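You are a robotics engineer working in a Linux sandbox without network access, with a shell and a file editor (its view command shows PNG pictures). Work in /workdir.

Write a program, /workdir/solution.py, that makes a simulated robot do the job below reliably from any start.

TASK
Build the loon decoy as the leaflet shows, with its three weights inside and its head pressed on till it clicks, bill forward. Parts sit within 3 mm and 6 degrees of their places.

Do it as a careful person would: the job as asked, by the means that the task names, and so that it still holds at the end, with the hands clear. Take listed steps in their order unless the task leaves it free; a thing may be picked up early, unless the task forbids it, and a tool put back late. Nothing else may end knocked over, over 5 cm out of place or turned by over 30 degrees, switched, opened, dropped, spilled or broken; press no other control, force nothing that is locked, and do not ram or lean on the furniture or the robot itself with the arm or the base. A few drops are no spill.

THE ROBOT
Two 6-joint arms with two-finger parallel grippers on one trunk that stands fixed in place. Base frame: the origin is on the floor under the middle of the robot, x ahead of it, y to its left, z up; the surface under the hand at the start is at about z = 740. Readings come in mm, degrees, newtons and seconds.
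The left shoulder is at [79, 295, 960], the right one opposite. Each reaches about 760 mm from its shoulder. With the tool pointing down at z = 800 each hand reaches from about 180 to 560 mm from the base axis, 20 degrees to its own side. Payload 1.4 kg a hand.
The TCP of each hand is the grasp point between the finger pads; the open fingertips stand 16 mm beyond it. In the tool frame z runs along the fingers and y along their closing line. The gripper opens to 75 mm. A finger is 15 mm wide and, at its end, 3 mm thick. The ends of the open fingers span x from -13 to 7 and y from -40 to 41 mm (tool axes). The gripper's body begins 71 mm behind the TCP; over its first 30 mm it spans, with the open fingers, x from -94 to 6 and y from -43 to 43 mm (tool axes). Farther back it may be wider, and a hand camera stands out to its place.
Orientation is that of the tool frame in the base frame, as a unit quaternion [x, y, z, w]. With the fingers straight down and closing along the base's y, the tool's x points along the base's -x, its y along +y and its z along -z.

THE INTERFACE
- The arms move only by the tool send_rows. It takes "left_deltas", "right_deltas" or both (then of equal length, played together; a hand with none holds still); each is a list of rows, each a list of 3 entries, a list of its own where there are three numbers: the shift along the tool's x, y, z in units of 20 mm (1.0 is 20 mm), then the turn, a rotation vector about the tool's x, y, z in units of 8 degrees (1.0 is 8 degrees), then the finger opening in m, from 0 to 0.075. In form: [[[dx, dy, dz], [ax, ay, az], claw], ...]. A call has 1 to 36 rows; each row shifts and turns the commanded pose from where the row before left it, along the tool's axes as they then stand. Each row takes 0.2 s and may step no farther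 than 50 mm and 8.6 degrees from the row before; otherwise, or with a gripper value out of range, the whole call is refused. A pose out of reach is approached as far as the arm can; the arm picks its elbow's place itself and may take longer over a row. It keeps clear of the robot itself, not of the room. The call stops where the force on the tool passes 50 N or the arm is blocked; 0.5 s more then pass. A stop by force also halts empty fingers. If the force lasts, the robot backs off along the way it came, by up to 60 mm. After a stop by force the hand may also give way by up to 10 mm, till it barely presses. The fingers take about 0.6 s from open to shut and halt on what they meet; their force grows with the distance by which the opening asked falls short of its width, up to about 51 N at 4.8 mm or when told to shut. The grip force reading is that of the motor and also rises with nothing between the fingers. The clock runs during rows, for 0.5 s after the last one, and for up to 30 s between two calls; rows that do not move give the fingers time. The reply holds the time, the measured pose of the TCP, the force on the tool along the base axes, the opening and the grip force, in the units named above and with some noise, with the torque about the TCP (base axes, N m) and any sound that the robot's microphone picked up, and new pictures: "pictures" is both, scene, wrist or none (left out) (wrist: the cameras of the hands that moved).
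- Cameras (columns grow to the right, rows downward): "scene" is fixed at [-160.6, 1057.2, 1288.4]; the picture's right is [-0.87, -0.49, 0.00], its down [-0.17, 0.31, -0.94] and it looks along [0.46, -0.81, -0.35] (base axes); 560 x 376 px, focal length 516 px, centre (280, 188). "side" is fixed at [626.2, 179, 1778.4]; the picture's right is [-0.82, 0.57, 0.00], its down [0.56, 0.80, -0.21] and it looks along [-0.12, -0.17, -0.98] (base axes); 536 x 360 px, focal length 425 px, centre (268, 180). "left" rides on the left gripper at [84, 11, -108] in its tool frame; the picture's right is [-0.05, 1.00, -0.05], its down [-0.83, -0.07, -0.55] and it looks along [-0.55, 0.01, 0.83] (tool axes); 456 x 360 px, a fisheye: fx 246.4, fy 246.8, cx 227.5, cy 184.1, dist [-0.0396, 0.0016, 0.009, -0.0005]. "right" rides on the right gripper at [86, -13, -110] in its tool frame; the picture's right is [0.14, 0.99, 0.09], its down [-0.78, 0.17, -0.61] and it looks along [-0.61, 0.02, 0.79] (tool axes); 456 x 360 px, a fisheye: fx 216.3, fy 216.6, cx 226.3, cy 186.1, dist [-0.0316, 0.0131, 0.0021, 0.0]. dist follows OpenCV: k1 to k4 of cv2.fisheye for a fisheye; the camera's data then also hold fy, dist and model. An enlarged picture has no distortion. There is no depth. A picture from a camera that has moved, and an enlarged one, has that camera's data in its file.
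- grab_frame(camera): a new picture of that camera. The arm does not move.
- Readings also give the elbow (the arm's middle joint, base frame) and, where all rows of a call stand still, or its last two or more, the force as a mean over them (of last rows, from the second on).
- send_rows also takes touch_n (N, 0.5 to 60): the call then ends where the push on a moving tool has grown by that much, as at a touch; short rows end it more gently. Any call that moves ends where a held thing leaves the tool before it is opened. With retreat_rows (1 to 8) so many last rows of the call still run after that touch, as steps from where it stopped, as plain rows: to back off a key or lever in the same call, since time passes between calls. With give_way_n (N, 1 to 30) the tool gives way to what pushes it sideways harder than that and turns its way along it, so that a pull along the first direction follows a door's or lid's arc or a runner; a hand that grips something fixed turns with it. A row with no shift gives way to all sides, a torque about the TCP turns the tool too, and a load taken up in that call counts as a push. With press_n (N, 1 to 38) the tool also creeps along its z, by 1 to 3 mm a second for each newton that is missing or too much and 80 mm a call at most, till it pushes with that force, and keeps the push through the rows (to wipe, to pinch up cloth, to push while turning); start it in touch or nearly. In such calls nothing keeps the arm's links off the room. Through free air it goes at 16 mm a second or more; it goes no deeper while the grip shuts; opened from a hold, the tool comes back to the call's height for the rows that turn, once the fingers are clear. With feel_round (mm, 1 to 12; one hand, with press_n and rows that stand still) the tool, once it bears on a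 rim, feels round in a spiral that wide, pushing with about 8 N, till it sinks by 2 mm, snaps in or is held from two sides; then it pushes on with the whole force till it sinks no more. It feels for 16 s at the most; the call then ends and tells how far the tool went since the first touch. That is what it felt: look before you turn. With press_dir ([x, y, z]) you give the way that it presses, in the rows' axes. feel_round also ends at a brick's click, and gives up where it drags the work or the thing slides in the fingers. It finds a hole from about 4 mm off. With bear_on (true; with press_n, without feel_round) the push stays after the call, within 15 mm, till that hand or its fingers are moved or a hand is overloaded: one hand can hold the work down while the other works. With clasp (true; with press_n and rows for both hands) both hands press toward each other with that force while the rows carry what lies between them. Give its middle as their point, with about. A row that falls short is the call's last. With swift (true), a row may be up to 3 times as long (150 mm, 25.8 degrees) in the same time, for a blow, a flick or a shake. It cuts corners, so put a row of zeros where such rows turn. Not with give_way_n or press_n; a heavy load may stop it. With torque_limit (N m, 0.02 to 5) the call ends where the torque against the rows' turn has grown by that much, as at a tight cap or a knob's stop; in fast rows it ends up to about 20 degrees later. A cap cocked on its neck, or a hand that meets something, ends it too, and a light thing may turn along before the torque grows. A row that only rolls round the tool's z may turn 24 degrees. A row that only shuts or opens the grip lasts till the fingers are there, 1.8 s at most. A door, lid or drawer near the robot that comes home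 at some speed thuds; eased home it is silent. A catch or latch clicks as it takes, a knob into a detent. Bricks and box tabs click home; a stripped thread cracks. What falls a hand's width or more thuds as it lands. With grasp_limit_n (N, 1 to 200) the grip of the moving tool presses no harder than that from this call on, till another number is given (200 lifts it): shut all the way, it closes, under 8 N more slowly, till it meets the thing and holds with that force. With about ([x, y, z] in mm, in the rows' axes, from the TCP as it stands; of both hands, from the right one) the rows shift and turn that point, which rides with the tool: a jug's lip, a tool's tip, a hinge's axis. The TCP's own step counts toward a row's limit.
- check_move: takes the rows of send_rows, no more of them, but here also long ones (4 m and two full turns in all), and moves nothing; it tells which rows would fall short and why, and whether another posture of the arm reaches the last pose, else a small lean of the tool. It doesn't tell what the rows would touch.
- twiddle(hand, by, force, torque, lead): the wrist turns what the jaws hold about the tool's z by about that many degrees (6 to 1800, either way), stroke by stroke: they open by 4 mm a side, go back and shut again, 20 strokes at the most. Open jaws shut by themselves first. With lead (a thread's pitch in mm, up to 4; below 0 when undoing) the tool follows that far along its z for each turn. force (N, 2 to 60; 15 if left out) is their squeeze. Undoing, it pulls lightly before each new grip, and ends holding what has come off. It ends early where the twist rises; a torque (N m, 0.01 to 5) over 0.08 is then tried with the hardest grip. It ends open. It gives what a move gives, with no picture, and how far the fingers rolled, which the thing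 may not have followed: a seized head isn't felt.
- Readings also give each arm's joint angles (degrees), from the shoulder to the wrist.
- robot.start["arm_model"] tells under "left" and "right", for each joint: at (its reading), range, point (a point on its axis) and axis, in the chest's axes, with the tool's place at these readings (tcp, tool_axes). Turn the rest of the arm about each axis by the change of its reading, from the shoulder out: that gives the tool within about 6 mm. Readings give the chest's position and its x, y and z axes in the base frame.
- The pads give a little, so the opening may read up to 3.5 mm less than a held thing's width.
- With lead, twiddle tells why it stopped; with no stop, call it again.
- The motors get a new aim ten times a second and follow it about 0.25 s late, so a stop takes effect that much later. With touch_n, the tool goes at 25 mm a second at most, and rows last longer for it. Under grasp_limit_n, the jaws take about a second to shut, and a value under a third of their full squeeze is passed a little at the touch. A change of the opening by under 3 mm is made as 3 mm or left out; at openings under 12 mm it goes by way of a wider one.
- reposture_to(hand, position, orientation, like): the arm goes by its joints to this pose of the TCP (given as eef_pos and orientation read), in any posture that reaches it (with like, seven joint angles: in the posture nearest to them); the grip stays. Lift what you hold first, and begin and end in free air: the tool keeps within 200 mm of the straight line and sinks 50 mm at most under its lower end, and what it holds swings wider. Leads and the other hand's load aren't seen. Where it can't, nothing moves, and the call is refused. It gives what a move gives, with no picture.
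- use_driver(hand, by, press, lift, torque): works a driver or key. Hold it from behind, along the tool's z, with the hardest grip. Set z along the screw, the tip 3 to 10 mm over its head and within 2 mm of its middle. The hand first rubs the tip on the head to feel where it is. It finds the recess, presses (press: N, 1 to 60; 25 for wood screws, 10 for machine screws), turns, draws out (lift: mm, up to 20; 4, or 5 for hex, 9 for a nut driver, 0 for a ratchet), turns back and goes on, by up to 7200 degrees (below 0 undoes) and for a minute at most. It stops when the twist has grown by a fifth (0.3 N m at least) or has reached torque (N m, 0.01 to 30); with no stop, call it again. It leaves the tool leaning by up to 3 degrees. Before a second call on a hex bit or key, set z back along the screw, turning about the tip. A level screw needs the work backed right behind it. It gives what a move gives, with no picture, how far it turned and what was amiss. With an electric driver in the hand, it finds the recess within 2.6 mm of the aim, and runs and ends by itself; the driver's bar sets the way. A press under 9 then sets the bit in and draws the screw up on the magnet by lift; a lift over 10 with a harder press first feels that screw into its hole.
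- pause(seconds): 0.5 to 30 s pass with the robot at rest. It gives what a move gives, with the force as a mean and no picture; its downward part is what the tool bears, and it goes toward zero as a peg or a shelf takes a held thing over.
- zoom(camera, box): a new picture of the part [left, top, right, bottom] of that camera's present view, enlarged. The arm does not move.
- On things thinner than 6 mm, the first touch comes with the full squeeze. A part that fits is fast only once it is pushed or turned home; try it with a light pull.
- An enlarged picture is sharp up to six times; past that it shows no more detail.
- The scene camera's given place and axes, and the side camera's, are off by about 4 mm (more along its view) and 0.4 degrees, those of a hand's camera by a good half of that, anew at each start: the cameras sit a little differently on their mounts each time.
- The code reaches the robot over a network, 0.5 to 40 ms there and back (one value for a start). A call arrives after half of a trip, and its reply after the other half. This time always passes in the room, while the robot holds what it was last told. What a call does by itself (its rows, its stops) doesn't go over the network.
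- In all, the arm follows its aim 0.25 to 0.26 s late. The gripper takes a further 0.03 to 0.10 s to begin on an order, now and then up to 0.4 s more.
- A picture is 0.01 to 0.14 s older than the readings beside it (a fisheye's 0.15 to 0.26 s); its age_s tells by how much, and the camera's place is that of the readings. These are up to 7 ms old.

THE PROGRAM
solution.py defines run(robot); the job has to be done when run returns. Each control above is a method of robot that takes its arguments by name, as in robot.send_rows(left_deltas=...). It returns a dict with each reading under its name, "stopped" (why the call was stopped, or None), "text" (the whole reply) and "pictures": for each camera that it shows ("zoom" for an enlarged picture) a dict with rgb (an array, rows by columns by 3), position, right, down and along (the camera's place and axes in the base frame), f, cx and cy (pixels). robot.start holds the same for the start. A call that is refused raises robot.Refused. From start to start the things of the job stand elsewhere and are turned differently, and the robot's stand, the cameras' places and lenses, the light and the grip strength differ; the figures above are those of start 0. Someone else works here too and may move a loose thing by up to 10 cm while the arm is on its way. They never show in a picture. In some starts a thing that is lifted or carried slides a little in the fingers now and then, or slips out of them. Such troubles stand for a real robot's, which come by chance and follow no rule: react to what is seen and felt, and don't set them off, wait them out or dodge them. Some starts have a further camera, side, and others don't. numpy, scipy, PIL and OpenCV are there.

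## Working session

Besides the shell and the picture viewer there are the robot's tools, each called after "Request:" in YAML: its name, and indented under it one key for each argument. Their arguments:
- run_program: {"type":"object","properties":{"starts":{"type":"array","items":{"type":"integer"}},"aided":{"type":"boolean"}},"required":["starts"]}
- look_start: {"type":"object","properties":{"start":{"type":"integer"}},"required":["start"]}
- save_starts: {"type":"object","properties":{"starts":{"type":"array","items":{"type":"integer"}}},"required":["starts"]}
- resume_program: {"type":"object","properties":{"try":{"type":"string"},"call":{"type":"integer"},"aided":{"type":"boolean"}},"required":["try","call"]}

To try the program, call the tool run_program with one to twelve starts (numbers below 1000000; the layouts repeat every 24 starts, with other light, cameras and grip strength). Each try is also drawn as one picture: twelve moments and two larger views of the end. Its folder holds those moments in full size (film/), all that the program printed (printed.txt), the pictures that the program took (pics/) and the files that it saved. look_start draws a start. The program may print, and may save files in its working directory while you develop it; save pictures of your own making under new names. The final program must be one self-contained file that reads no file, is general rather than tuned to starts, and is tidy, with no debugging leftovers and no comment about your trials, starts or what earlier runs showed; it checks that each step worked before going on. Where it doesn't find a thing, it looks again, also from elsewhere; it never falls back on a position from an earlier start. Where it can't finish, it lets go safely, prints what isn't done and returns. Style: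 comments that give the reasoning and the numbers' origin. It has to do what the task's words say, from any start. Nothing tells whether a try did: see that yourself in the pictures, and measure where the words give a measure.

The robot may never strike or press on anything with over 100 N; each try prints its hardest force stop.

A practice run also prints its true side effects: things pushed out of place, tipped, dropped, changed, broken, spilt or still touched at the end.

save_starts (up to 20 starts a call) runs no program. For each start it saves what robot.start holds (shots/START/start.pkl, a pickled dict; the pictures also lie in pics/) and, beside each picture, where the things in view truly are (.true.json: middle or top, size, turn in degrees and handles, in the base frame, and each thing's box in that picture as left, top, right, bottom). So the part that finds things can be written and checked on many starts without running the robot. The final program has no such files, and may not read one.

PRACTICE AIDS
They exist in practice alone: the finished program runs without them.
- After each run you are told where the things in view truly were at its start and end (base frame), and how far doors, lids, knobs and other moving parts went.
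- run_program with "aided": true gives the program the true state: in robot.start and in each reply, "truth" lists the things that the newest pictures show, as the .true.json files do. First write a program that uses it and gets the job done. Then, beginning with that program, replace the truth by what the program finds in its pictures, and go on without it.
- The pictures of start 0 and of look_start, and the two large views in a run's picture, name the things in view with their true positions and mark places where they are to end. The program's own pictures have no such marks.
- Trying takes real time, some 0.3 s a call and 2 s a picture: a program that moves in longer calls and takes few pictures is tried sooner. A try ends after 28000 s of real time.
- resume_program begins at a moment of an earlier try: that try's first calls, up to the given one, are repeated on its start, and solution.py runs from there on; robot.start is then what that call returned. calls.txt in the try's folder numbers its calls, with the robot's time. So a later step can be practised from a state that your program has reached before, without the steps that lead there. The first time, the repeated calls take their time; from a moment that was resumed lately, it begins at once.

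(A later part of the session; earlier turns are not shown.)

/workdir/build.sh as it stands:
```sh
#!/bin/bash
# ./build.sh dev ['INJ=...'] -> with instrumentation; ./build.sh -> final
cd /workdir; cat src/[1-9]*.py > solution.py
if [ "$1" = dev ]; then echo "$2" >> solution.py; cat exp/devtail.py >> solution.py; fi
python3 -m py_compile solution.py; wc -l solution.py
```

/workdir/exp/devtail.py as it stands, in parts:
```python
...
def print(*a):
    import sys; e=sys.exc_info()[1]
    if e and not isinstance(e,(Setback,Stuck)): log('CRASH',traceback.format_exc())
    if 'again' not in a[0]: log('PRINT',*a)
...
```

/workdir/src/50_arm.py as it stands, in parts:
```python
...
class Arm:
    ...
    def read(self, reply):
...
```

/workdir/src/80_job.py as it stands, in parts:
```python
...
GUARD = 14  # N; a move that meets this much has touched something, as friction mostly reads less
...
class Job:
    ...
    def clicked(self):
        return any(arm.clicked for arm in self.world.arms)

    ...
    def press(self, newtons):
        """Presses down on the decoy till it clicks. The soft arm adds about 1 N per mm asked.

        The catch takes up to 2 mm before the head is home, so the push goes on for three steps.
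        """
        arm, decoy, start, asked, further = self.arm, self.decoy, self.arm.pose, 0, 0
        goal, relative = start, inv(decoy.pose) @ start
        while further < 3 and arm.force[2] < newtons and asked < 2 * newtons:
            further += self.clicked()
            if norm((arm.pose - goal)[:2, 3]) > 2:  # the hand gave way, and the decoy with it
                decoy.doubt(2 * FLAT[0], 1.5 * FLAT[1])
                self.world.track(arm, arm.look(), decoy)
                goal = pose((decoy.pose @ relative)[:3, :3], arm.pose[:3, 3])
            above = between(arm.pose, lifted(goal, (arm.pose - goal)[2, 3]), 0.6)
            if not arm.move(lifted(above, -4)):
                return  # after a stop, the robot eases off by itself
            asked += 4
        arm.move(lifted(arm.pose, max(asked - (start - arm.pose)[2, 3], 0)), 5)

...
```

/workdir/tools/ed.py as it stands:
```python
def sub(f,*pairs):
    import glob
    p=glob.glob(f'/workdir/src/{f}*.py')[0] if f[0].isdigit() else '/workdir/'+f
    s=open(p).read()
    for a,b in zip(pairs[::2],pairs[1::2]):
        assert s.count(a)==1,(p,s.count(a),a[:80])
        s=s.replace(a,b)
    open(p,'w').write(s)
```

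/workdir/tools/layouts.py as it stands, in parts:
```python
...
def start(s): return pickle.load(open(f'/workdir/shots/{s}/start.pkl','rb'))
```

```bash
cd /workdir && cp solution.py exp/final_046.py; ls runs/046_start257 | head; head -3 runs/046_start257/calls.txt; grep -n -i "stop" runs/046_start257/calls.txt | head; tail -32 runs/046_start257/calls.txt | cut -c1-120 | tr '\n' ';'; ls runs/046_start257/pics | tail -8
```

```text
calls.txt
film
film.png
pics
printed.txt
solution.py
1 0.8 s send_rows
2 1.6 s send_rows
3 3.8 s send_rows
506 688.1 s send_rows;507 689.1 s send_rows;508 689.9 s send_rows;509 690.6 s send_rows;510 691.3 s send_rows;511 692.1 s send_rows;512 692.8 s send_rows;513 693.7 s send_rows;514 694.5 s send_rows;515 695.3 s send_rows;516 696.0 s send_rows;517 696.8 s send_rows;518 697.9 s send_rows;519 699.6 s send_rows;520 700.4 s send_rows;521 701.1 s send_rows;522 702.0 s send_rows;523 702.7 s send_rows;524 703.5 s send_rows;525 704.2 s send_rows;526 704.9 s send_rows;527 705.7 s send_rows;528 706.8 s send_rows;529 709.0 s send_rows;530 710.1 s send_rows;531 712.1 s send_rows;532 712.8 s send_rows;533 713.9 s send_rows;534 714.9 s send_rows;535 718.2 s send_rows;536 718.9 s send_rows;537 723.7 s send_rows;555_right.json
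555_right.png
561_right.json
561_right.png
570_right.json
570_right.png
581_right.json
581_right.png
```

View /workdir/runs/046_start257/film.png

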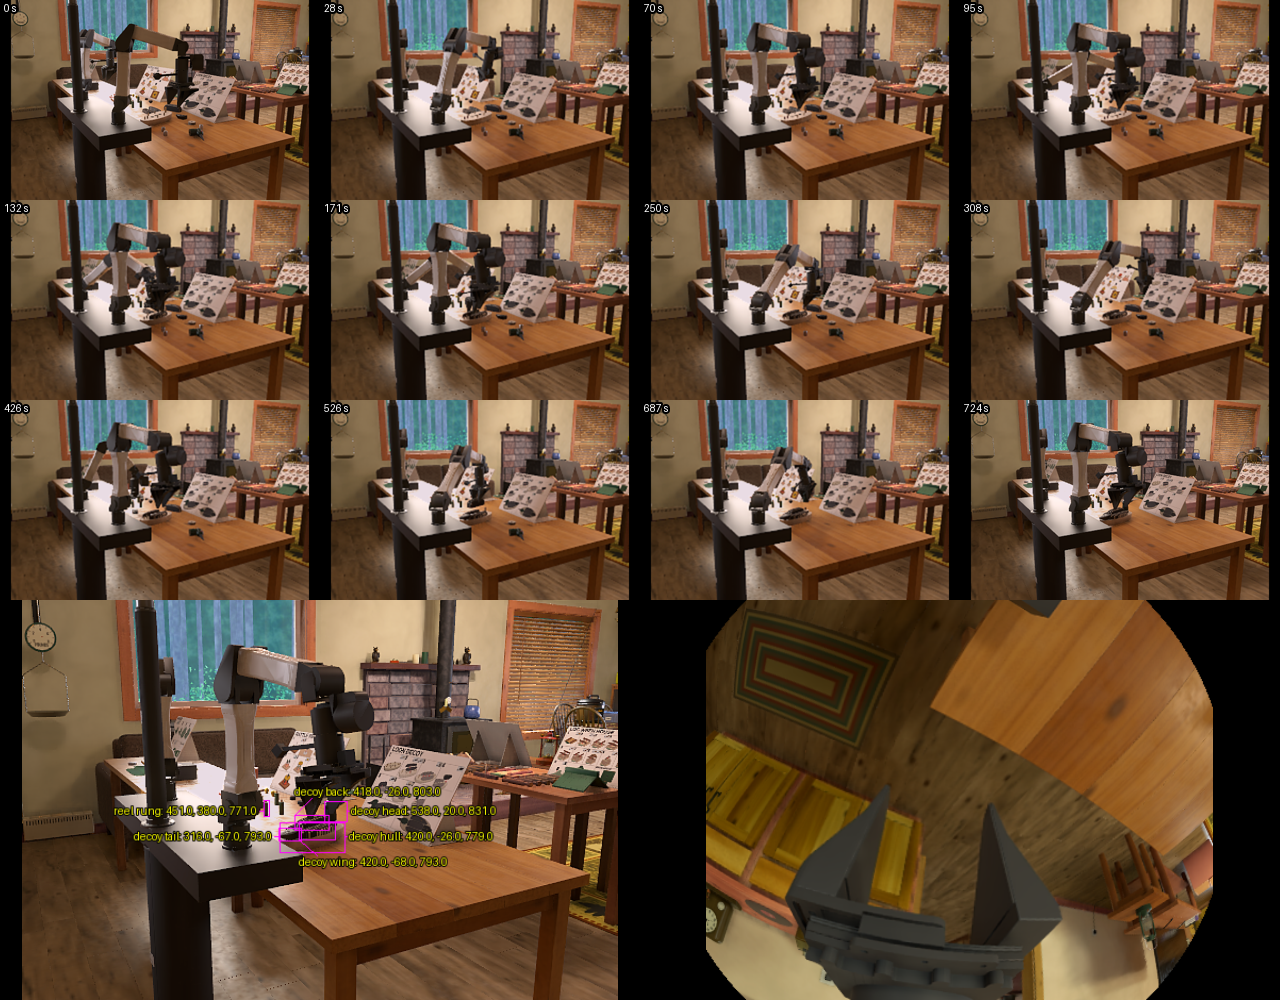

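```bash
cd /workdir && cat > solution.py <<'E'
def run(robot):
    print([l for l in robot.start['text'].split('\n') if not l.startswith(('left','chest'))], robot.start.get('stopped'))
    raise SystemExit
E
```

```text
(no output)
```

Request:
resume_program:
  try: "046_start257"
  call: 528

```text
start 257: the program ran to its end; ended at 707 s after 0 calls; force stops 1, the hardest at 50 N; side effects: loon head is still touched; picture: runs/047_start257/film.png
truly, at the start (base frame, mm): decoy hull middle [422.0, -27.0, 779.0], turned -158.0 degrees; decoy wing middle [550.0, 198.0, 753.0], turned -86.0 degrees; decoy wing middle [469.0, 163.0, 753.0], turned -85.0 degrees; ballast weight middle [334.0, -277.0, 754.0], turned 32.0 degrees; ballast weight middle [570.0, -283.0, 754.0], turned 66.0 degrees; ballast weight middle [359.0, -213.0, 754.0], turned -49.0 degrees; decoy back middle [662.0, 154.0, 763.0], turned -67.0 degrees; decoy tail middle [598.0, -40.0, 753.0], turned 103.0 degrees; striped collar middle [582.0, -180.0, 749.0], turned -3.0 degrees; decoy head middle [467.0, -385.0, 754.0], turned 71.0 degrees; reel rung middle [451.0, 380.0, 771.0], turned -130.0 degrees; reel rung middle [486.0, 500.0, 771.0], turned -78.0 degrees; reel rung middle [506.0, 359.0, 771.0], turned -54.0 degrees; reel wall plate middle [454.0, 638.0, 804.0], turned -97.0 degrees; reel rung middle [564.0, 516.0, 771.0], turned -93.0 degrees; reel knob middle [645.0, 454.0, 751.0], turned -71.0 degrees
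truly, at the end (base frame, mm): decoy hull middle [420.0, -26.0, 779.0], turned -159.0 degrees; decoy wing middle [420.0, -68.0, 793.0], turned -159.0 degrees; decoy wing middle [392.0, 5.0, 793.0], turned -159.0 degrees; ballast weight middle [383.0, -40.0, 782.0], turned 9.0 degrees; ballast weight middle [418.0, -26.0, 782.0], turned -106.0 degrees; ballast weight middle [454.0, -12.0, 782.0], turned -2.0 degrees; decoy back middle [418.0, -26.0, 803.0], turned -158.0 degrees; decoy tail middle [316.0, -67.0, 793.0], turned -159.0 degrees; striped collar middle [508.0, 9.0, 789.0], turned 62.0 degrees; decoy head middle [538.0, 20.0, 831.0], turned -159.0 degrees; decoy leaflet middle [817.0, -34.0, 873.0], turned -93.0 degrees; reel rung middle [506.0, 359.0, 771.0], turned -54.0 degrees; reel rung middle [451.0, 380.0, 771.0], turned -130.0 degrees; reel wall plate middle [454.0, 638.0, 804.0], turned -97.0 degrees; reel rung middle [486.0, 500.0, 771.0], turned -78.0 degrees
['time_s: 706.8', 'right_eef_pos: [503.7, 7.3, 820.3]', 'right_orientation: [-0.171, 0.961, 0.046, 0.211]', 'right_wrist_force: [-5.3, -3.3, 20.3]', 'right_ft_torque: [-0.07, 0.09, -0.01]', 'right_grip_width: 38.1', 'right_grasp_force: 55.1', 'right_joint angles: [35.3, 54.0, 0.0, 63.1, 38.4, 95.4, 13.9]', 'right_elbow: [250.8, -165.1, 1115.1]', "right joints allow a turn about the tool's z of: [100.0, -130.0]", 'stops so far: 1, the hardest at 50 N'] None
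```

```bash
cd /workdir && cp exp/final_046.py solution.py
```

```text
(no output)
```

```bash
cd /workdir && python3 - <<'E'
exec(open('tools/ed.py').read())
sub('80','''        The catch takes up to 2 mm before the head is home, so the push goes on for three steps.
''','''        A weak catch takes up to 2 mm before the head is home, so a light push goes on a little.
''','''        while further < 3 and arm.force[2] < newtons and asked < 2 * newtons:
            further += self.clicked()
''','''        while arm.force[2] < newtons and asked < 2 * newtons:
            further += self.clicked()
            if further > 3 or further and arm.force[2] > 2 * GUARD:
                break
''')
E
./build.sh dev && cd /tmp/sm && python3 /workdir/tools/smoke.py 2>&1 | tail -1
```

```text
2184 solution.py
FOUND wing+ FOUND hull FOUND collar FOUND weight FOUND dowel FOUND dowel FOUND dowel 
```

Request:
run_program:
  starts: [260,261,262,263,264,265,266,267,268,269,270,271]
  aided: true

```text
start 260: the program ran to its end; ended at 596 s after 473 calls; force stops 0; side effects: none; picture: runs/048_start260/film.png
truly, at the start (base frame, mm): decoy hull middle [307.0, -22.0, 772.0], turned -5.0 degrees; decoy wing middle [528.0, 214.0, 745.0], turned -77.0 degrees; decoy wing middle [353.0, 178.0, 745.0], turned -65.0 degrees; ballast weight middle [496.0, -203.0, 747.0], turned -123.0 degrees; ballast weight middle [457.0, -340.0, 747.0], turned 1.0 degrees; ballast weight middle [306.0, -258.0, 747.0], turned -101.0 degrees; decoy back middle [629.0, 55.0, 756.0], turned 82.0 degrees; decoy tail middle [511.0, -60.0, 745.0], turned 49.0 degrees; striped collar middle [257.0, -267.0, 741.0], turned -56.0 degrees; decoy head middle [501.0, -500.0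, 746.0], turned -88.0 degrees; reel rung middle [466.0, 322.0, 763.0], turned -65.0 degrees; reel rung middle [396.0, 381.0, 763.0], turned -37.0 degrees
truly, at the end (base frame, mm): decoy hull middle [335.0, -33.0, 772.0], turned 48.0 degrees; decoy wing middle [316.0, 4.0, 785.0], turned 49.0 degrees; decoy wing middle [374.0, -48.0, 785.0], turned 48.0 degrees; ballast weight middle [311.0, -60.0, 775.0], turned -13.0 degrees; ballast weight middle [362.0, -3.0, 775.0], turned 112.0 degrees; ballast weight middle [336.0, -31.0, 775.0], turned -17.0 degrees; decoy back middle [337.0, -31.0, 796.0], turned 48.0 degrees; decoy tail middle [411.0, 50.0, 785.0], turned 48.0 degrees; striped collar middle [271.0, -104.0, 781.0], turned -63.0 degrees; decoy head middle [250.0, -127.0, 824.0], turned 48.0 degrees; reel rung middle [396.0, 381.0, 763.0], turned -37.0 degrees; reel wall plate middle [470.0, 568.0, 796.0], turned -88.0 degrees; reel rung middle [473.0, 408.0, 763.0], turned -114.0 degrees
JUDGE OK [] n9 worst 1.0 snap True done 9

start 261: the program ran to its end; ended at 754 s after 528 calls; force stops 0; side effects: none; picture: runs/048_start261/film.png
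truly, at the start (base frame, mm): decoy hull middle [476.0, -83.0, 773.0], turned -98.0 degrees; decoy wing middle [557.0, 138.0, 747.0], turned -91.0 degrees; decoy wing middle [466.0, 194.0, 747.0], turned -124.0 degrees; ballast weight middle [354.0, -246.0, 748.0], turned 84.0 degrees; ballast weight middle [360.0, -75.0, 748.0], turned 80.0 degrees; ballast weight middle [234.0, -222.0, 748.0], turned 87.0 degrees; decoy back middle [388.0, 142.0, 757.0], turned 87.0 degrees; decoy tail middle [652.0, 53.0, 746.0], turned -118.0 degrees; striped collar middle [478.0, -326.0, 742.0], turned -134.0 degrees; decoy head middle [432.0, -471.0, 747.0], turned -69.0 degrees; reel rung middle [459.0, 338.0, 765.0], turned -128.0 degrees; reel rung middle [488.0, 412.0, 765.0], turned -51.0 degrees; reel rung middle [552.0, 336.0, 765.0], turned -54.0 degrees; reel wall plate middle [556.0, 576.0, 797.0], turned -91.0 degrees; reel rung middle [604.0, 442.0, 765.0], turned -129.0 degrees
truly, at the end (base frame, mm): decoy hull middle [476.0, -83.0, 773.0], turned -98.0 degrees; decoy wing middle [512.0, -104.0, 787.0], turned -98.0 degrees; decoy wing middle [435.0, -93.0, 787.0], turned -99.0 degrees; ballast weight middle [470.0, -122.0, 776.0], turned -106.0 degrees; ballast weight middle [481.0, -47.0, 776.0], turned -1.0 degrees; ballast weight middle [476.0, -85.0, 776.0], turned 92.0 degrees; decoy back middle [475.0, -84.0, 797.0], turned 81.0 degrees; decoy tail middle [459.0, -194.0, 786.0], turned -98.0 degrees; striped collar middle [489.0, 11.0, 782.0], turned -129.0 degrees; decoy head middle [494.0, 42.0, 825.0], turned -98.0 degrees; reel rung middle [488.0, 412.0, 765.0], turned -51.0 degrees; reel rung middle [459.0, 338.0, 765.0], turned -128.0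 degrees
JUDGE OK [] n9 worst 1.4 snap True done 9

start 262: the program ran to its end; ended at 625 s after 467 calls; force stops 0; side effects: none; picture: runs/048_start262/film.png
truly, at the start (base frame, mm): decoy hull middle [465.0, -32.0, 772.0], turned -102.0 degrees; decoy wing middle [497.0, 266.0, 746.0], turned -82.0 degrees; decoy wing middle [304.0, 207.0, 746.0], turned -104.0 degrees; ballast weight middle [359.0, 82.0, 747.0], turned -110.0 degrees; ballast weight middle [350.0, -85.0, 747.0], turned 77.0 degrees; ballast weight middle [619.0, -123.0, 747.0], turned -40.0 degrees; decoy back middle [586.0, 101.0, 756.0], turned -94.0 degrees; decoy tail middle [619.0, -40.0, 745.0], turned -116.0 degrees; striped collar middle [378.0, -231.0, 741.0], turned -141.0 degrees; decoy head middle [579.0, -298.0, 746.0], turned -130.0 degrees; reel rung middle [440.0, 376.0, 764.0], turned -123.0 degrees
truly, at the end (base frame, mm): decoy hull middle [465.0, -32.0, 772.0], turned -103.0 degrees; decoy wing middle [499.0, -56.0, 786.0], turned -103.0 degrees; decoy wing middle [424.0, -39.0, 786.0], turned -104.0 degrees; ballast weight middle [465.0, -35.0, 775.0], turned 78.0 degrees; ballast weight middle [456.0, -71.0, 775.0], turned -54.0 degrees; decoy back middle [465.0, -35.0, 796.0], turned -103.0 degrees; decoy tail middle [440.0, -142.0, 785.0], turned -103.0 degrees; striped collar middle [487.0, 61.0, 781.0], turned -79.0 degrees; decoy head middle [493.0, 91.0, 824.0], turned -102.0 degrees; reel rung middle [358.0, 448.0, 764.0], turned -31.0 degrees; reel rung middle [443.0, 450.0, 764.0], turned -34.0 degrees; reel wall plate middle [441.0, 668.0, 796.0], turned -77.0 degrees; reel rung middle [440.0, 376.0, 764.0], turned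 -123.0 degrees; reel rung middle [520.0, 492.0, 764.0], turned -60.0 degrees
JUDGE OK [] n9 worst 1.1 snap True done 9

start 263: the program ran to its end; ended at 724 s after 497 calls; force stops 0; side effects: none; picture: runs/048_start263/film.png
truly, at the start (base frame, mm): decoy hull middle [378.0, -51.0, 786.0], turned -92.0 degrees; decoy wing middle [730.0, 198.0, 760.0], turned -96.0 degrees; decoy wing middle [556.0, 221.0, 760.0], turned -78.0 degrees; ballast weight middle [710.0, -158.0, 761.0], turned 100.0 degrees; ballast weight middle [550.0, -409.0, 761.0], turned -32.0 degrees; ballast weight middle [516.0, -281.0, 761.0], turned -29.0 degrees; decoy back middle [530.0, -3.0, 770.0], turned -105.0 degrees; decoy tail middle [661.0, 18.0, 760.0], turned 168.0 degrees; striped collar middle [469.0, -253.0, 756.0], turned 132.0 degrees; decoy head middle [669.0, -346.0, 761.0], turned 134.0 degrees; reel rung middle [488.0, 414.0, 778.0], turned -97.0 degrees; reel rung middle [487.0, 464.0, 778.0], turned -94.0 degrees; reel rung middle [588.0, 452.0, 778.0], turned -67.0 degrees; reel rung middle [642.0, 354.0, 778.0], turned -52.0 degrees; reel knob middle [662.0, 449.0, 758.0], turned -132.0 degrees; reel wall plate middle [622.0, 622.0, 811.0], turned -112.0 degrees
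truly, at the end (base frame, mm): decoy hull middle [378.0, -51.0, 786.0], turned -92.0 degrees; decoy wing middle [416.0, -68.0, 800.0], turned -92.0 degrees; decoy wing middle [339.0, -65.0, 800.0], turned -92.0 degrees; ballast weight middle [379.0, -15.0, 789.0], turned -84.0 degrees; ballast weight middle [378.0, -53.0, 789.0], turned 157.0 degrees; ballast weight middle [377.0, -92.0, 789.0], turned 10.0 degrees; decoy back middle [378.0, -53.0, 810.0], turned -92.0 degrees; decoy tail middle [375.0, -164.0, 800.0], turned -92.0 degrees; striped collar middle [381.0, 44.0, 796.0], turned -39.0 degrees; decoy head middle [382.0, 75.0, 838.0], turned -92.0 degrees; reel rung middle [487.0, 464.0, 778.0], turned -94.0 degrees; reel rung middle [488.0, 414.0, 778.0], turned -97.0 degrees
JUDGE OK [] n9 worst 1.2 snap True done 9

start 264: the program ran to its end; ended at 631 s after 475 calls; force stops 0; side effects: none; picture: runs/048_start264/film.png
truly, at the start (base frame, mm): decoy hull middle [494.0, 25.0, 779.0], turned -78.0 degrees; decoy wing middle [533.0, 248.0, 753.0], turned -87.0 degrees; decoy wing middle [456.0, 269.0, 753.0], turned -89.0 degrees; ballast weight middle [661.0, -61.0, 754.0], turned -153.0 degrees; ballast weight middle [394.0, -62.0, 754.0], turned 166.0 degrees; ballast weight middle [437.0, -219.0, 754.0], turned -114.0 degrees; decoy back middle [642.0, 107.0, 763.0], turned 110.0 degrees; decoy tail middle [330.0, 114.0, 753.0], turned -16.0 degrees; striped collar middle [384.0, 23.0, 748.0], turned 132.0 degrees; decoy head middle [650.0, -184.0, 754.0], turned -126.0 degrees; reel rung middle [416.0, 420.0, 771.0], turned -91.0 degrees; reel rung middle [500.0, 391.0, 771.0], turned -50.0 degrees; reel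 rung middle [395.0, 483.0, 771.0], turned -94.0 degrees; reel rung middle [514.0, 474.0, 771.0], turned -99.0 degrees; reel knob middle [583.0, 482.0, 751.0], turned -118.0 degrees
truly, at the end (base frame, mm): decoy hull middle [494.0, 25.0, 779.0], turned -78.0 degrees; decoy wing middle [535.0, 18.0, 793.0], turned -78.0 degrees; decoy wing middle [459.0, 2.0, 793.0], turned -79.0 degrees; ballast weight middle [495.0, 22.0, 782.0], turned -42.0 degrees; ballast weight middle [487.0, 60.0, 782.0], turned -92.0 degrees; ballast weight middle [503.0, -15.0, 782.0], turned -150.0 degrees; decoy back middle [495.0, 21.0, 803.0], turned 103.0 degrees; decoy tail middle [517.0, -86.0, 793.0], turned -78.0 degrees; striped collar middle [475.0, 118.0, 788.0], turned -54.0 degrees; decoy head middle [469.0, 148.0, 831.0], turned -78.0 degrees; reel rung middle [395.0, 483.0, 771.0], turned -94.0 degrees; reel rung middle [416.0, 420.0, 771.0], turned -91.0 degrees; reel wall plate middle [488.0, 653.0, 804.0], turned -84.0 degrees
JUDGE OK [] n9 worst 2.3 snap True done 9

start 265: the program ran to its end; ended at 628 s after 475 calls; force stops 0; side effects: none; picture: runs/048_start265/film.png
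truly, at the start (base frame, mm): decoy hull middle [370.0, -114.0, 783.0], turned -140.0 degrees; decoy wing middle [530.0, 161.0, 757.0], turned -86.0 degrees; decoy wing middle [409.0, 121.0, 757.0], turned -99.0 degrees; ballast weight middle [570.0, -338.0, 758.0], turned -172.0 degrees; ballast weight middle [601.0, -277.0, 758.0], turned -68.0 degrees; ballast weight middle [283.0, -308.0, 758.0], turned -86.0 degrees; decoy back middle [615.0, -21.0, 767.0], turned -109.0 degrees; decoy tail middle [581.0, -170.0, 757.0], turned 102.0 degrees; striped collar middle [245.0, -444.0, 753.0], turned 154.0 degrees; decoy head middle [506.0, -439.0, 758.0], turned 0.0 degrees; reel rung middle [457.0, 352.0, 775.0], turned -144.0 degrees; reel rung middle [587.0, 244.0, 775.0], turned -110.0 degrees; reel rung middle [432.0, 389.0, 775.0], turned -107.0 degrees
truly, at the end (base frame, mm): decoy hull middle [369.0, -114.0, 783.0], turned -141.0 degrees; decoy wing middle [382.0, -154.0, 797.0], turned -141.0 degrees; decoy wing middle [333.0, -94.0, 797.0], turned -141.0 degrees; ballast weight middle [339.0, -139.0, 786.0], turned -120.0 degrees; ballast weight middle [398.0, -91.0, 786.0], turned -77.0 degrees; ballast weight middle [368.0, -115.0, 786.0], turned 177.0 degrees; decoy back middle [369.0, -114.0, 807.0], turned -141.0 degrees; decoy tail middle [282.0, -186.0, 797.0], turned -141.0 degrees; striped collar middle [443.0, -54.0, 793.0], turned 134.0 degrees; decoy head middle [467.0, -34.0, 836.0], turned -141.0 degrees; reel rung middle [432.0, 389.0, 775.0], turned -107.0 degrees; reel rung middle [457.0, 352.0, 775.0], turned -144.0 degrees; reel wall plate middle [506.0, 504.0, 808.0], turned -111.0 degrees
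JUDGE OK [] n9 worst 2.0 snap True done 9

start 266: the program ran to its end; ended at 741 s after 533 calls; force stops 0; side effects: none; picture: runs/048_start266/film.png
truly, at the start (base frame, mm): decoy hull middle [506.0, -66.0, 770.0], turned -71.0 degrees; decoy wing middle [487.0, 207.0, 744.0], turned -81.0 degrees; decoy wing middle [346.0, 190.0, 744.0], turned -109.0 degrees; ballast weight middle [334.0, -357.0, 745.0], turned 9.0 degrees; ballast weight middle [316.0, -90.0, 745.0], turned 4.0 degrees; ballast weight middle [642.0, -205.0, 745.0], turned -109.0 degrees; decoy back middle [591.0, 188.0, 754.0], turned 125.0 degrees; decoy tail middle [623.0, -12.0, 744.0], turned -114.0 degrees; striped collar middle [344.0, -182.0, 740.0], turned -23.0 degrees; decoy head middle [580.0, -402.0, 745.0], turned 149.0 degrees; reel rung middle [371.0, 360.0, 762.0], turned -80.0 degrees; reel rung middle [432.0, 364.0, 762.0], turned -31.0 degrees; reel rung middle [377.0, 481.0, 762.0], turned -98.0 degrees; reel knob middle [549.0, 399.0, 742.0], turned -46.0 degrees; reel rung middle [523.0, 451.0, 762.0], turned -103.0 degrees
truly, at the end (base frame, mm): decoy hull middle [506.0, -66.0, 770.0], turned -72.0 degrees; decoy wing middle [548.0, -69.0, 784.0], turned -72.0 degrees; decoy wing middle [474.0, -92.0, 784.0], turned -72.0 degrees; ballast weight middle [519.0, -104.0, 773.0], turned -126.0 degrees; ballast weight middle [507.0, -68.0, 773.0], turned -103.0 degrees; decoy back middle [507.0, -69.0, 794.0], turned 108.0 degrees; decoy tail middle [541.0, -172.0, 784.0], turned -72.0 degrees; striped collar middle [477.0, 25.0, 780.0], turned -4.0 degrees; decoy head middle [467.0, 55.0, 823.0], turned -72.0 degrees; reel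 rung middle [377.0, 481.0, 762.0], turned -98.0 degrees; reel rung middle [371.0, 360.0, 762.0], turned -80.0 degrees; reel wall plate middle [441.0, 602.0, 795.0], turned -76.0 degrees; reel rung middle [432.0, 364.0, 762.0], turned -31.0 degrees
JUDGE OK [] n9 worst 1.2 snap True done 9

start 267: the program ran to its end; ended at 816 s after 569 calls; force stops 0; side effects: none; picture: runs/048_start267/film.png
truly, at the start (base frame, mm): decoy hull middle [507.0, -28.0, 775.0], turned -76.0 degrees; decoy wing middle [506.0, 272.0, 748.0], turned -81.0 degrees; decoy wing middle [344.0, 127.0, 748.0], turned -68.0 degrees; ballast weight middle [327.0, -53.0, 750.0], turned -71.0 degrees; ballast weight middle [389.0, -337.0, 750.0], turned -48.0 degrees; ballast weight middle [419.0, -265.0, 750.0], turned -39.0 degrees; decoy back middle [567.0, 332.0, 759.0], turned -92.0 degrees; decoy tail middle [647.0, 45.0, 748.0], turned -122.0 degrees; striped collar middle [405.0, -131.0, 744.0], turned 30.0 degrees; decoy head middle [520.0, -294.0, 749.0], turned 45.0 degrees; reel rung middle [426.0, 365.0, 766.0], turned -130.0 degrees; reel rung middle [362.0, 410.0, 766.0], turned -140.0 degrees; reel rung middle [415.0, 417.0, 766.0], turned -114.0 degrees; reel rung middle [443.0, 456.0, 766.0], turned -104.0 degrees
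truly, at the end (base frame, mm): decoy hull middle [508.0, -28.0, 775.0], turned -76.0 degrees; decoy wing middle [549.0, -35.0, 788.0], turned -76.0 degrees; decoy wing middle [473.0, -53.0, 788.0], turned -76.0 degrees; ballast weight middle [499.0, 7.0, 778.0], turned 78.0 degrees; ballast weight middle [517.0, -68.0, 778.0], turned -168.0 degrees; ballast weight middle [508.0, -30.0, 778.0], turned 138.0 degrees; decoy back middle [507.0, -31.0, 799.0], turned 104.0 degrees; decoy tail middle [534.0, -138.0, 788.0], turned -76.0 degrees; striped collar middle [485.0, 64.0, 784.0], turned 35.0 degrees; decoy head middle [477.0, 94.0, 827.0], turned -76.0 degrees; reel rung middle [362.0, 410.0, 766.0], turned -140.0 degrees; reel rung middle [415.0, 417.0, 766.0], turned -114.0 degrees; reel wall plate middle [431.0, 609.0, 799.0], turned -113.0 degrees; reel rung middle [443.0, 456.0, 766.0], turned -104.0 degrees; reel rung middle [426.0, 365.0, 766.0], turned -130.0 degrees
JUDGE OK [] n9 worst 1.8 snap True done 9

start 268: the program ran to its end; ended at 736 s after 523 calls; force stops 0; side effects: none; picture: runs/048_start268/film.png
truly, at the start (base frame, mm): decoy hull middle [514.0, -112.0, 776.0], turned -78.0 degrees; decoy wing middle [590.0, 114.0, 750.0], turned -97.0 degrees; decoy wing middle [516.0, 191.0, 750.0], turned -76.0 degrees; ballast weight middle [370.0, -109.0, 751.0], turned 44.0 degrees; ballast weight middle [499.0, -405.0, 751.0], turned -107.0 degrees; ballast weight middle [442.0, -358.0, 751.0], turned 125.0 degrees; decoy back middle [356.0, 90.0, 760.0], turned -90.0 degrees; decoy tail middle [621.0, -133.0, 750.0], turned -106.0 degrees; striped collar middle [525.0, -350.0, 745.0], turned 139.0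 degrees; decoy head middle [343.0, -288.0, 751.0], turned 28.0 degrees; reel rung middle [365.0, 357.0, 768.0], turned -86.0 degrees; reel rung middle [476.0, 333.0, 768.0], turned -109.0 degrees
truly, at the end (base frame, mm): decoy hull middle [486.0, -106.0, 776.0], turned -79.0 degrees; decoy wing middle [528.0, -114.0, 790.0], turned -79.0 degrees; decoy wing middle [452.0, -129.0, 790.0], turned -79.0 degrees; ballast weight middle [480.0, -71.0, 779.0], turned -6.0 degrees; ballast weight middle [495.0, -145.0, 779.0], turned 53.0 degrees; ballast weight middle [487.0, -109.0, 779.0], turned 135.0 degrees; decoy back middle [488.0, -108.0, 800.0], turned -79.0 degrees; decoy tail middle [508.0, -217.0, 790.0], turned -79.0 degrees; striped collar middle [468.0, -13.0, 785.0], turned 14.0 degrees; decoy head middle [462.0, 18.0, 828.0], turned -78.0 degrees; reel rung middle [361.0, 474.0, 768.0], turned -69.0 degrees; reel wall plate middle [409.0, 617.0, 801.0], turned -34.0 degrees; reel rung middle [365.0, 357.0, 768.0], turned -86.0 degrees
JUDGE OK [] n9 worst 1.9 snap True done 9

start 269: the program ran to its end; ended at 749 s after 595 calls; force stops 0; side effects: none; picture: runs/048_start269/film.png
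truly, at the start (base frame, mm): decoy hull middle [502.0, -134.0, 772.0], turned -117.0 degrees; decoy wing middle [598.0, 103.0, 745.0], turned -91.0 degrees; decoy wing middle [501.0, 98.0, 745.0], turned -99.0 degrees; ballast weight middle [197.0, -406.0, 747.0], turned -148.0 degrees; ballast weight middle [277.0, -151.0, 747.0], turned 175.0 degrees; ballast weight middle [619.0, -365.0, 747.0], turned 180.0 degrees; decoy back middle [400.0, 70.0, 756.0], turned -68.0 degrees; decoy tail middle [641.0, -172.0, 745.0], turned 167.0 degrees; striped collar middle [484.0, -511.0, 741.0], turned -77.0 degrees; decoy head middle [513.0, -432.0, 746.0], turned 169.0 degrees; reel rung middle [563.0, 365.0, 763.0], turned -116.0 degrees; reel rung middle [533.0, 255.0, 763.0], turned -156.0 degrees; reel rung middle [613.0, 371.0, 763.0], turned -129.0 degrees; reel rung middle [629.0, 205.0, 763.0], turned -102.0 degrees
truly, at the end (base frame, mm): decoy hull middle [502.0, -134.0, 772.0], turned -117.0 degrees; decoy wing middle [529.0, -166.0, 785.0], turned -118.0 degrees; decoy wing middle [460.0, -130.0, 785.0], turned -118.0 degrees; ballast weight middle [518.0, -102.0, 775.0], turned 38.0 degrees; ballast weight middle [484.0, -169.0, 775.0], turned 169.0 degrees; decoy back middle [500.0, -136.0, 796.0], turned -117.0 degrees; decoy tail middle [451.0, -233.0, 785.0], turned -117.0 degrees; striped collar middle [546.0, -50.0, 781.0], turned 74.0 degrees; decoy head middle [561.0, -22.0, 824.0], turned -119.0 degrees
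JUDGE OK [] n9 worst 1.8 snap True done 9

start 270: the program ran to its end; ended at 686 s after 509 calls; force stops 1, the hardest at 50 N; side effects: none; picture: runs/048_start270/film.png
truly, at the start (base frame, mm): decoy hull middle [474.0, -246.0, 772.0], turned -120.0 degrees; decoy wing middle [567.0, -19.0, 746.0], turned -82.0 degrees; decoy wing middle [379.0, 66.0, 746.0], turned -128.0 degrees; ballast weight middle [604.0, -357.0, 747.0], turned 165.0 degrees; ballast weight middle [330.0, -309.0, 747.0], turned -53.0 degrees; ballast weight middle [274.0, -274.0, 747.0], turned 126.0 degrees; decoy back middle [648.0, -65.0, 756.0], turned 77.0 degrees; decoy tail middle [484.0, -488.0, 746.0], turned -22.0 degrees; striped collar middle [325.0, -171.0, 742.0], turned 115.0 degrees; decoy head middle [260.0, -397.0, 747.0], turned -32.0 degrees; reel rung middle [437.0, 311.0, 764.0], turned -145.0 degrees; reel rung middle [552.0, 307.0, 764.0], turned -149.0 degrees; reel rung middle [536.0, 262.0, 764.0], turned -160.0 degrees; reel wall plate middle [603.0, 466.0, 797.0], turned -138.0 degrees; reel rung middle [594.0, 187.0, 764.0], turned -108.0 degrees; pegged disc middle [594.0, 629.0, 749.0], turned -102.0 degrees
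truly, at the end (base frame, mm): decoy hull middle [475.0, -246.0, 772.0], turned -120.0 degrees; decoy wing middle [500.0, -278.0, 786.0], turned -119.0 degrees; decoy wing middle [433.0, -240.0, 786.0], turned -120.0 degrees; ballast weight middle [473.0, -247.0, 775.0], turned 90.0 degrees; ballast weight middle [454.0, -281.0, 775.0], turned -67.0 degrees; ballast weight middle [492.0, -214.0, 775.0], turned -64.0 degrees; decoy back middle [474.0, -248.0, 796.0], turned 60.0 degrees; decoy tail middle [418.0, -343.0, 786.0], turned -120.0 degrees; striped collar middle [522.0, -163.0, 782.0], turned 98.0 degrees; decoy head middle [537.0, -135.0, 824.0], turned -120.0 degrees
JUDGE OK [] n9 worst 2.1 snap True done 9

start 271: the program ran to its end; ended at 753 s after 546 calls; force stops 0; side effects: none; picture: runs/048_start271/film.png
truly, at the start (base frame, mm): decoy hull middle [549.0, -244.0, 779.0], turned -98.0 degrees; decoy wing middle [654.0, -52.0, 753.0], turned -144.0 degrees; decoy wing middle [456.0, -45.0, 753.0], turned -105.0 degrees; ballast weight middle [335.0, -245.0, 754.0], turned -49.0 degrees; ballast weight middle [406.0, -294.0, 754.0], turned 134.0 degrees; ballast weight middle [484.0, -452.0, 754.0], turned -115.0 degrees; decoy back middle [657.0, -263.0, 763.0], turned -82.0 degrees; decoy tail middle [384.0, -172.0, 753.0], turned 151.0 degrees; striped collar middle [250.0, -460.0, 748.0], turned 112.0 degrees; decoy head middle [567.0, -557.0, 754.0], turned 71.0 degrees; reel rung middle [548.0, 269.0, 771.0], turned -104.0 degrees; reel rung middle [635.0, 204.0, 771.0], turned -115.0 degrees; reel wall plate middle [662.0, 375.0, 804.0], turned -48.0 degrees
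truly, at the end (base frame, mm): decoy hull middle [472.0, -219.0, 779.0], turned -93.0 degrees; decoy wing middle [510.0, -237.0, 793.0], turned -92.0 degrees; decoy wing middle [433.0, -234.0, 793.0], turned -92.0 degrees; ballast weight middle [473.0, -183.0, 782.0], turned 159.0 degrees; ballast weight middle [472.0, -221.0, 782.0], turned 165.0 degrees; ballast weight middle [470.0, -259.0, 782.0], turned -147.0 degrees; decoy back middle [471.0, -220.0, 803.0], turned -93.0 degrees; decoy tail middle [467.0, -332.0, 793.0], turned -93.0 degrees; striped collar middle [476.0, -124.0, 788.0], turned 112.0 degrees; decoy head middle [477.0, -93.0, 831.0], turned -92.0 degrees
JUDGE OK [] n9 worst 1.8 snap True done 9
```

```bash
cd /workdir && python3 tools/sum.py 048; grep -h PRESS runs/048_*/log.txt | tr -d ' ' | tr '\n' ' '
```

```text
048/260 wi:PI+ wi:PI+ we:PI+ we:PI+ we:PI+ ta:PI+ ba:PDPI+ co:PI+ he:TTPDPI+ | hy0/1 | OK 1.0
048/261 wi:PDPI+ wi:PI+ we:PI+ we:PI+ we:PI+ ta:SLSLPDPI+ ba:PI+ co:PI+ he:PDPI+ | hy0/0 | OK 1.4
048/262 wi:PDPI+ wi:PI+ we:PI+ we:PI+ we:PI+ ta:PI+ ba:PI+ co:PI+ he:PDPI+ | hy1/0 | OK 1.1
048/263 wi:SLPI+ wi:PI+ we:PDPI+ we:PI+ we:PI+ ta:SLPDPI+ ba:PI+ co:PI+ he:PDPDPI- | hy0/0 | OK 1.2
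048/264 wi:PI+ wi:PI+ we:PI+ we:PDPI+ we:PI+ ta:PI+ ba:PI+ co:PI+ he:PDPDPI+ | hy0/0 | OK 2.3
048/265 wi:PDPI+ wi:PI+ we:PI+ we:PI+ we:PI+ ta:PI+ ba:PI+ co:PI+ he:PDPDPI- | hy0/0 | OK 2.0
048/266 wi:PI+ wi:PI+ we:PI+ we:PI+ we:PI+ ta:SLPDPI+ ba:PI+ co:PI+ he:PDPDPI- | hy0/1 | OK 1.2
048/267 wi:P!LPDPI+ wi:PI+ we:PI-+ we:PI+ we:PI+ ta:SLPDPI+ ba:PI+ co:PI+ he:PDPDPI-- | hy0/1 | OK 1.8
      wing+ isn't where it was [c66]
048/268 wi:TPDPI+ wi:PDPI+ we:PI+ we:PI+ we:PI+ ta:PI+ ba:PI+ co:PI+ he:PDPDPI- | hy1/0 | OK 1.9
048/269 wi:SLPDPI+L wi:PDPI+ we:PI+ we:PDPI+ we:PI+ ta:SLPI+ ba:PI+ co:PI+ he:PDPI+ | hy-2/0 | OK 1.8
048/270 wi:P!LPDP!LP!LPI+ wi:PI+ we:PI+ we:PI+ we:PI+ ta:PI+ ba:PDPI+ co:PI+ he:PDPDPI+ | hy0/1 | OK 2.1
       missed wing+ [c68]; wing+ slipped  [c111]; wing+ isn't where it was [c120]
048/271 wi:TSLPI+ wi:PI+ we:PI+ we:PI+ we:PI+ ta:PI+ ba:TSLPI+ co:PI+ he:PDPDPI+ | hy1/1 | OK 1.8
PRESS[8,19,28,19] PRESS[8,'*14',15,18,21,13] PRESS['*11',15,21,25,12] PRESS[7,13,18,'*17',23,25,28,14] PRESS[6,15,20,24,12] PRESS[11,17,20,'*20',23,27,30,20] PRESS[12,17,19,'*18',25,28,14] PRESS[8,10,'*8',16,21,24,9] PRESS[9,12,16,13,'*14',17,22,27,10] PRESS[7,'*8',13,17,21,11] PRESS[12,15,'*17',21,23,28,16] PRESS[9,16,18,7] 
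```

```bash
cd /workdir && ls runs | tail -15 && grep -n -i "stopped\|force" runs/048_start270/log.txt | head -40
```

```text
046_start258
046_start259
047_start257
048_start260
048_start261
048_start262
048_start263
048_start264
048_start265
048_start266
048_start267
048_start268
048_start269
048_start270
048_start271
111:    ! stopped in row 2 (left hand): the force on the tool passed its limit at 50 N (the readings are from after the stop)
147:    ! stopped in row 6 (right hand): the held thing left the tool
```

```bash
cd /workdir && cat runs/048_start270/printed.txt | head -80; ls runs/048_start270; cat build.sh; wc -l src/*.py
```

```text
JUDGE OK [] n9 worst 2.1 snap True done 9
calls.txt
clutter.png
end_scene.jpg
end_side.jpg
film
film.png
k001.jpg
k002.jpg
k003.jpg
k004.jpg
k005.jpg
k006.jpg
k007.jpg
k008.jpg
k009.jpg
k010.jpg
k011.jpg
k012.jpg
k013.jpg
k014.jpg
k015.jpg
k016.jpg
k017.jpg
k018.jpg
k019.jpg
k020.jpg
k021.jpg
k022.jpg
k023.jpg
k024.jpg
k025.jpg
k026.jpg
k027.jpg
k028.jpg
k029.jpg
k030.jpg
k031.jpg
k032.jpg
k033.jpg
k034.jpg
k035.jpg
k036.jpg
k037.jpg
k038.jpg
k039.jpg
k040.jpg
k041.jpg
k042.jpg
k043.jpg
k044.jpg
k045.jpg
k046.jpg
k047.jpg
k048.jpg
k049.jpg
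k050.jpg
k051.jpg
k052.jpg
k053.jpg
k054.jpg
k055.jpg
k056.jpg
k057.jpg
k058.jpg
k059.jpg
k060.jpg
k061.jpg
k062.jpg
k063.jpg
k064.jpg
k065.jpg
k066.jpg
k067.jpg
k068.jpg
k069.jpg
k070.jpg
k071.jpg
k072.jpg
k073.jpg
k074.jpg
k075.jpg
k076.jpg
k077.jpg
k078.jpg
k079.jpg
k080.jpg
k081.jpg
k082.jpg
k083.jpg
k084.jpg
k085.jpg
k086.jpg
k087.jpg
k088.jpg
k089.jpg
k090.jpg
k091.jpg
k092.jpg
k093.jpg
k094.jpg
k095.jpg
k096.jpg
k097.jpg
k098.jpg
k099.jpg
k100.jpg
k101.jpg
k102.jpg
k103.jpg
k104.jpg
k105.jpg
k106.jpg
k107.jpg
k108.jpg
k109.jpg
k110.jpg
k111.jpg
k112.jpg
k113.jpg
k114.jpg
k115.jpg
k116.jpg
k117.jpg
k118.jpg
k119.jpg
k120.jpg
k121.jpg
k122.jpg
k123.jpg
k124.jpg
k125.jpg
k126.jpg
k127.jpg
k128.jpg
k129.jpg
k130.jpg
k131.jpg
k132.jpg
log.txt
pics
printed.txt
rec.seq
solution.py
#!/bin/bash
# ./build.sh dev ['INJ=...'] -> with instrumentation; ./build.sh -> final
cd /workdir; cat src/[1-9]*.py > solution.py
if [ "$1" = dev ]; then echo "$2" >> solution.py; cat exp/devtail.py >> solution.py; fi
python3 -m py_compile solution.py; wc -l solution.py
   116 src/10_geom.py
   209 src/20_shapes.py
   250 src/30_vision.py
    56 src/40_chain.py
   161 src/50_arm.py
    84 src/55_kit.py
   342 src/60_world.py
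   347 src/70_plan.py
   475 src/80_job.py
    13 src/90_run.py
  2053 total
```

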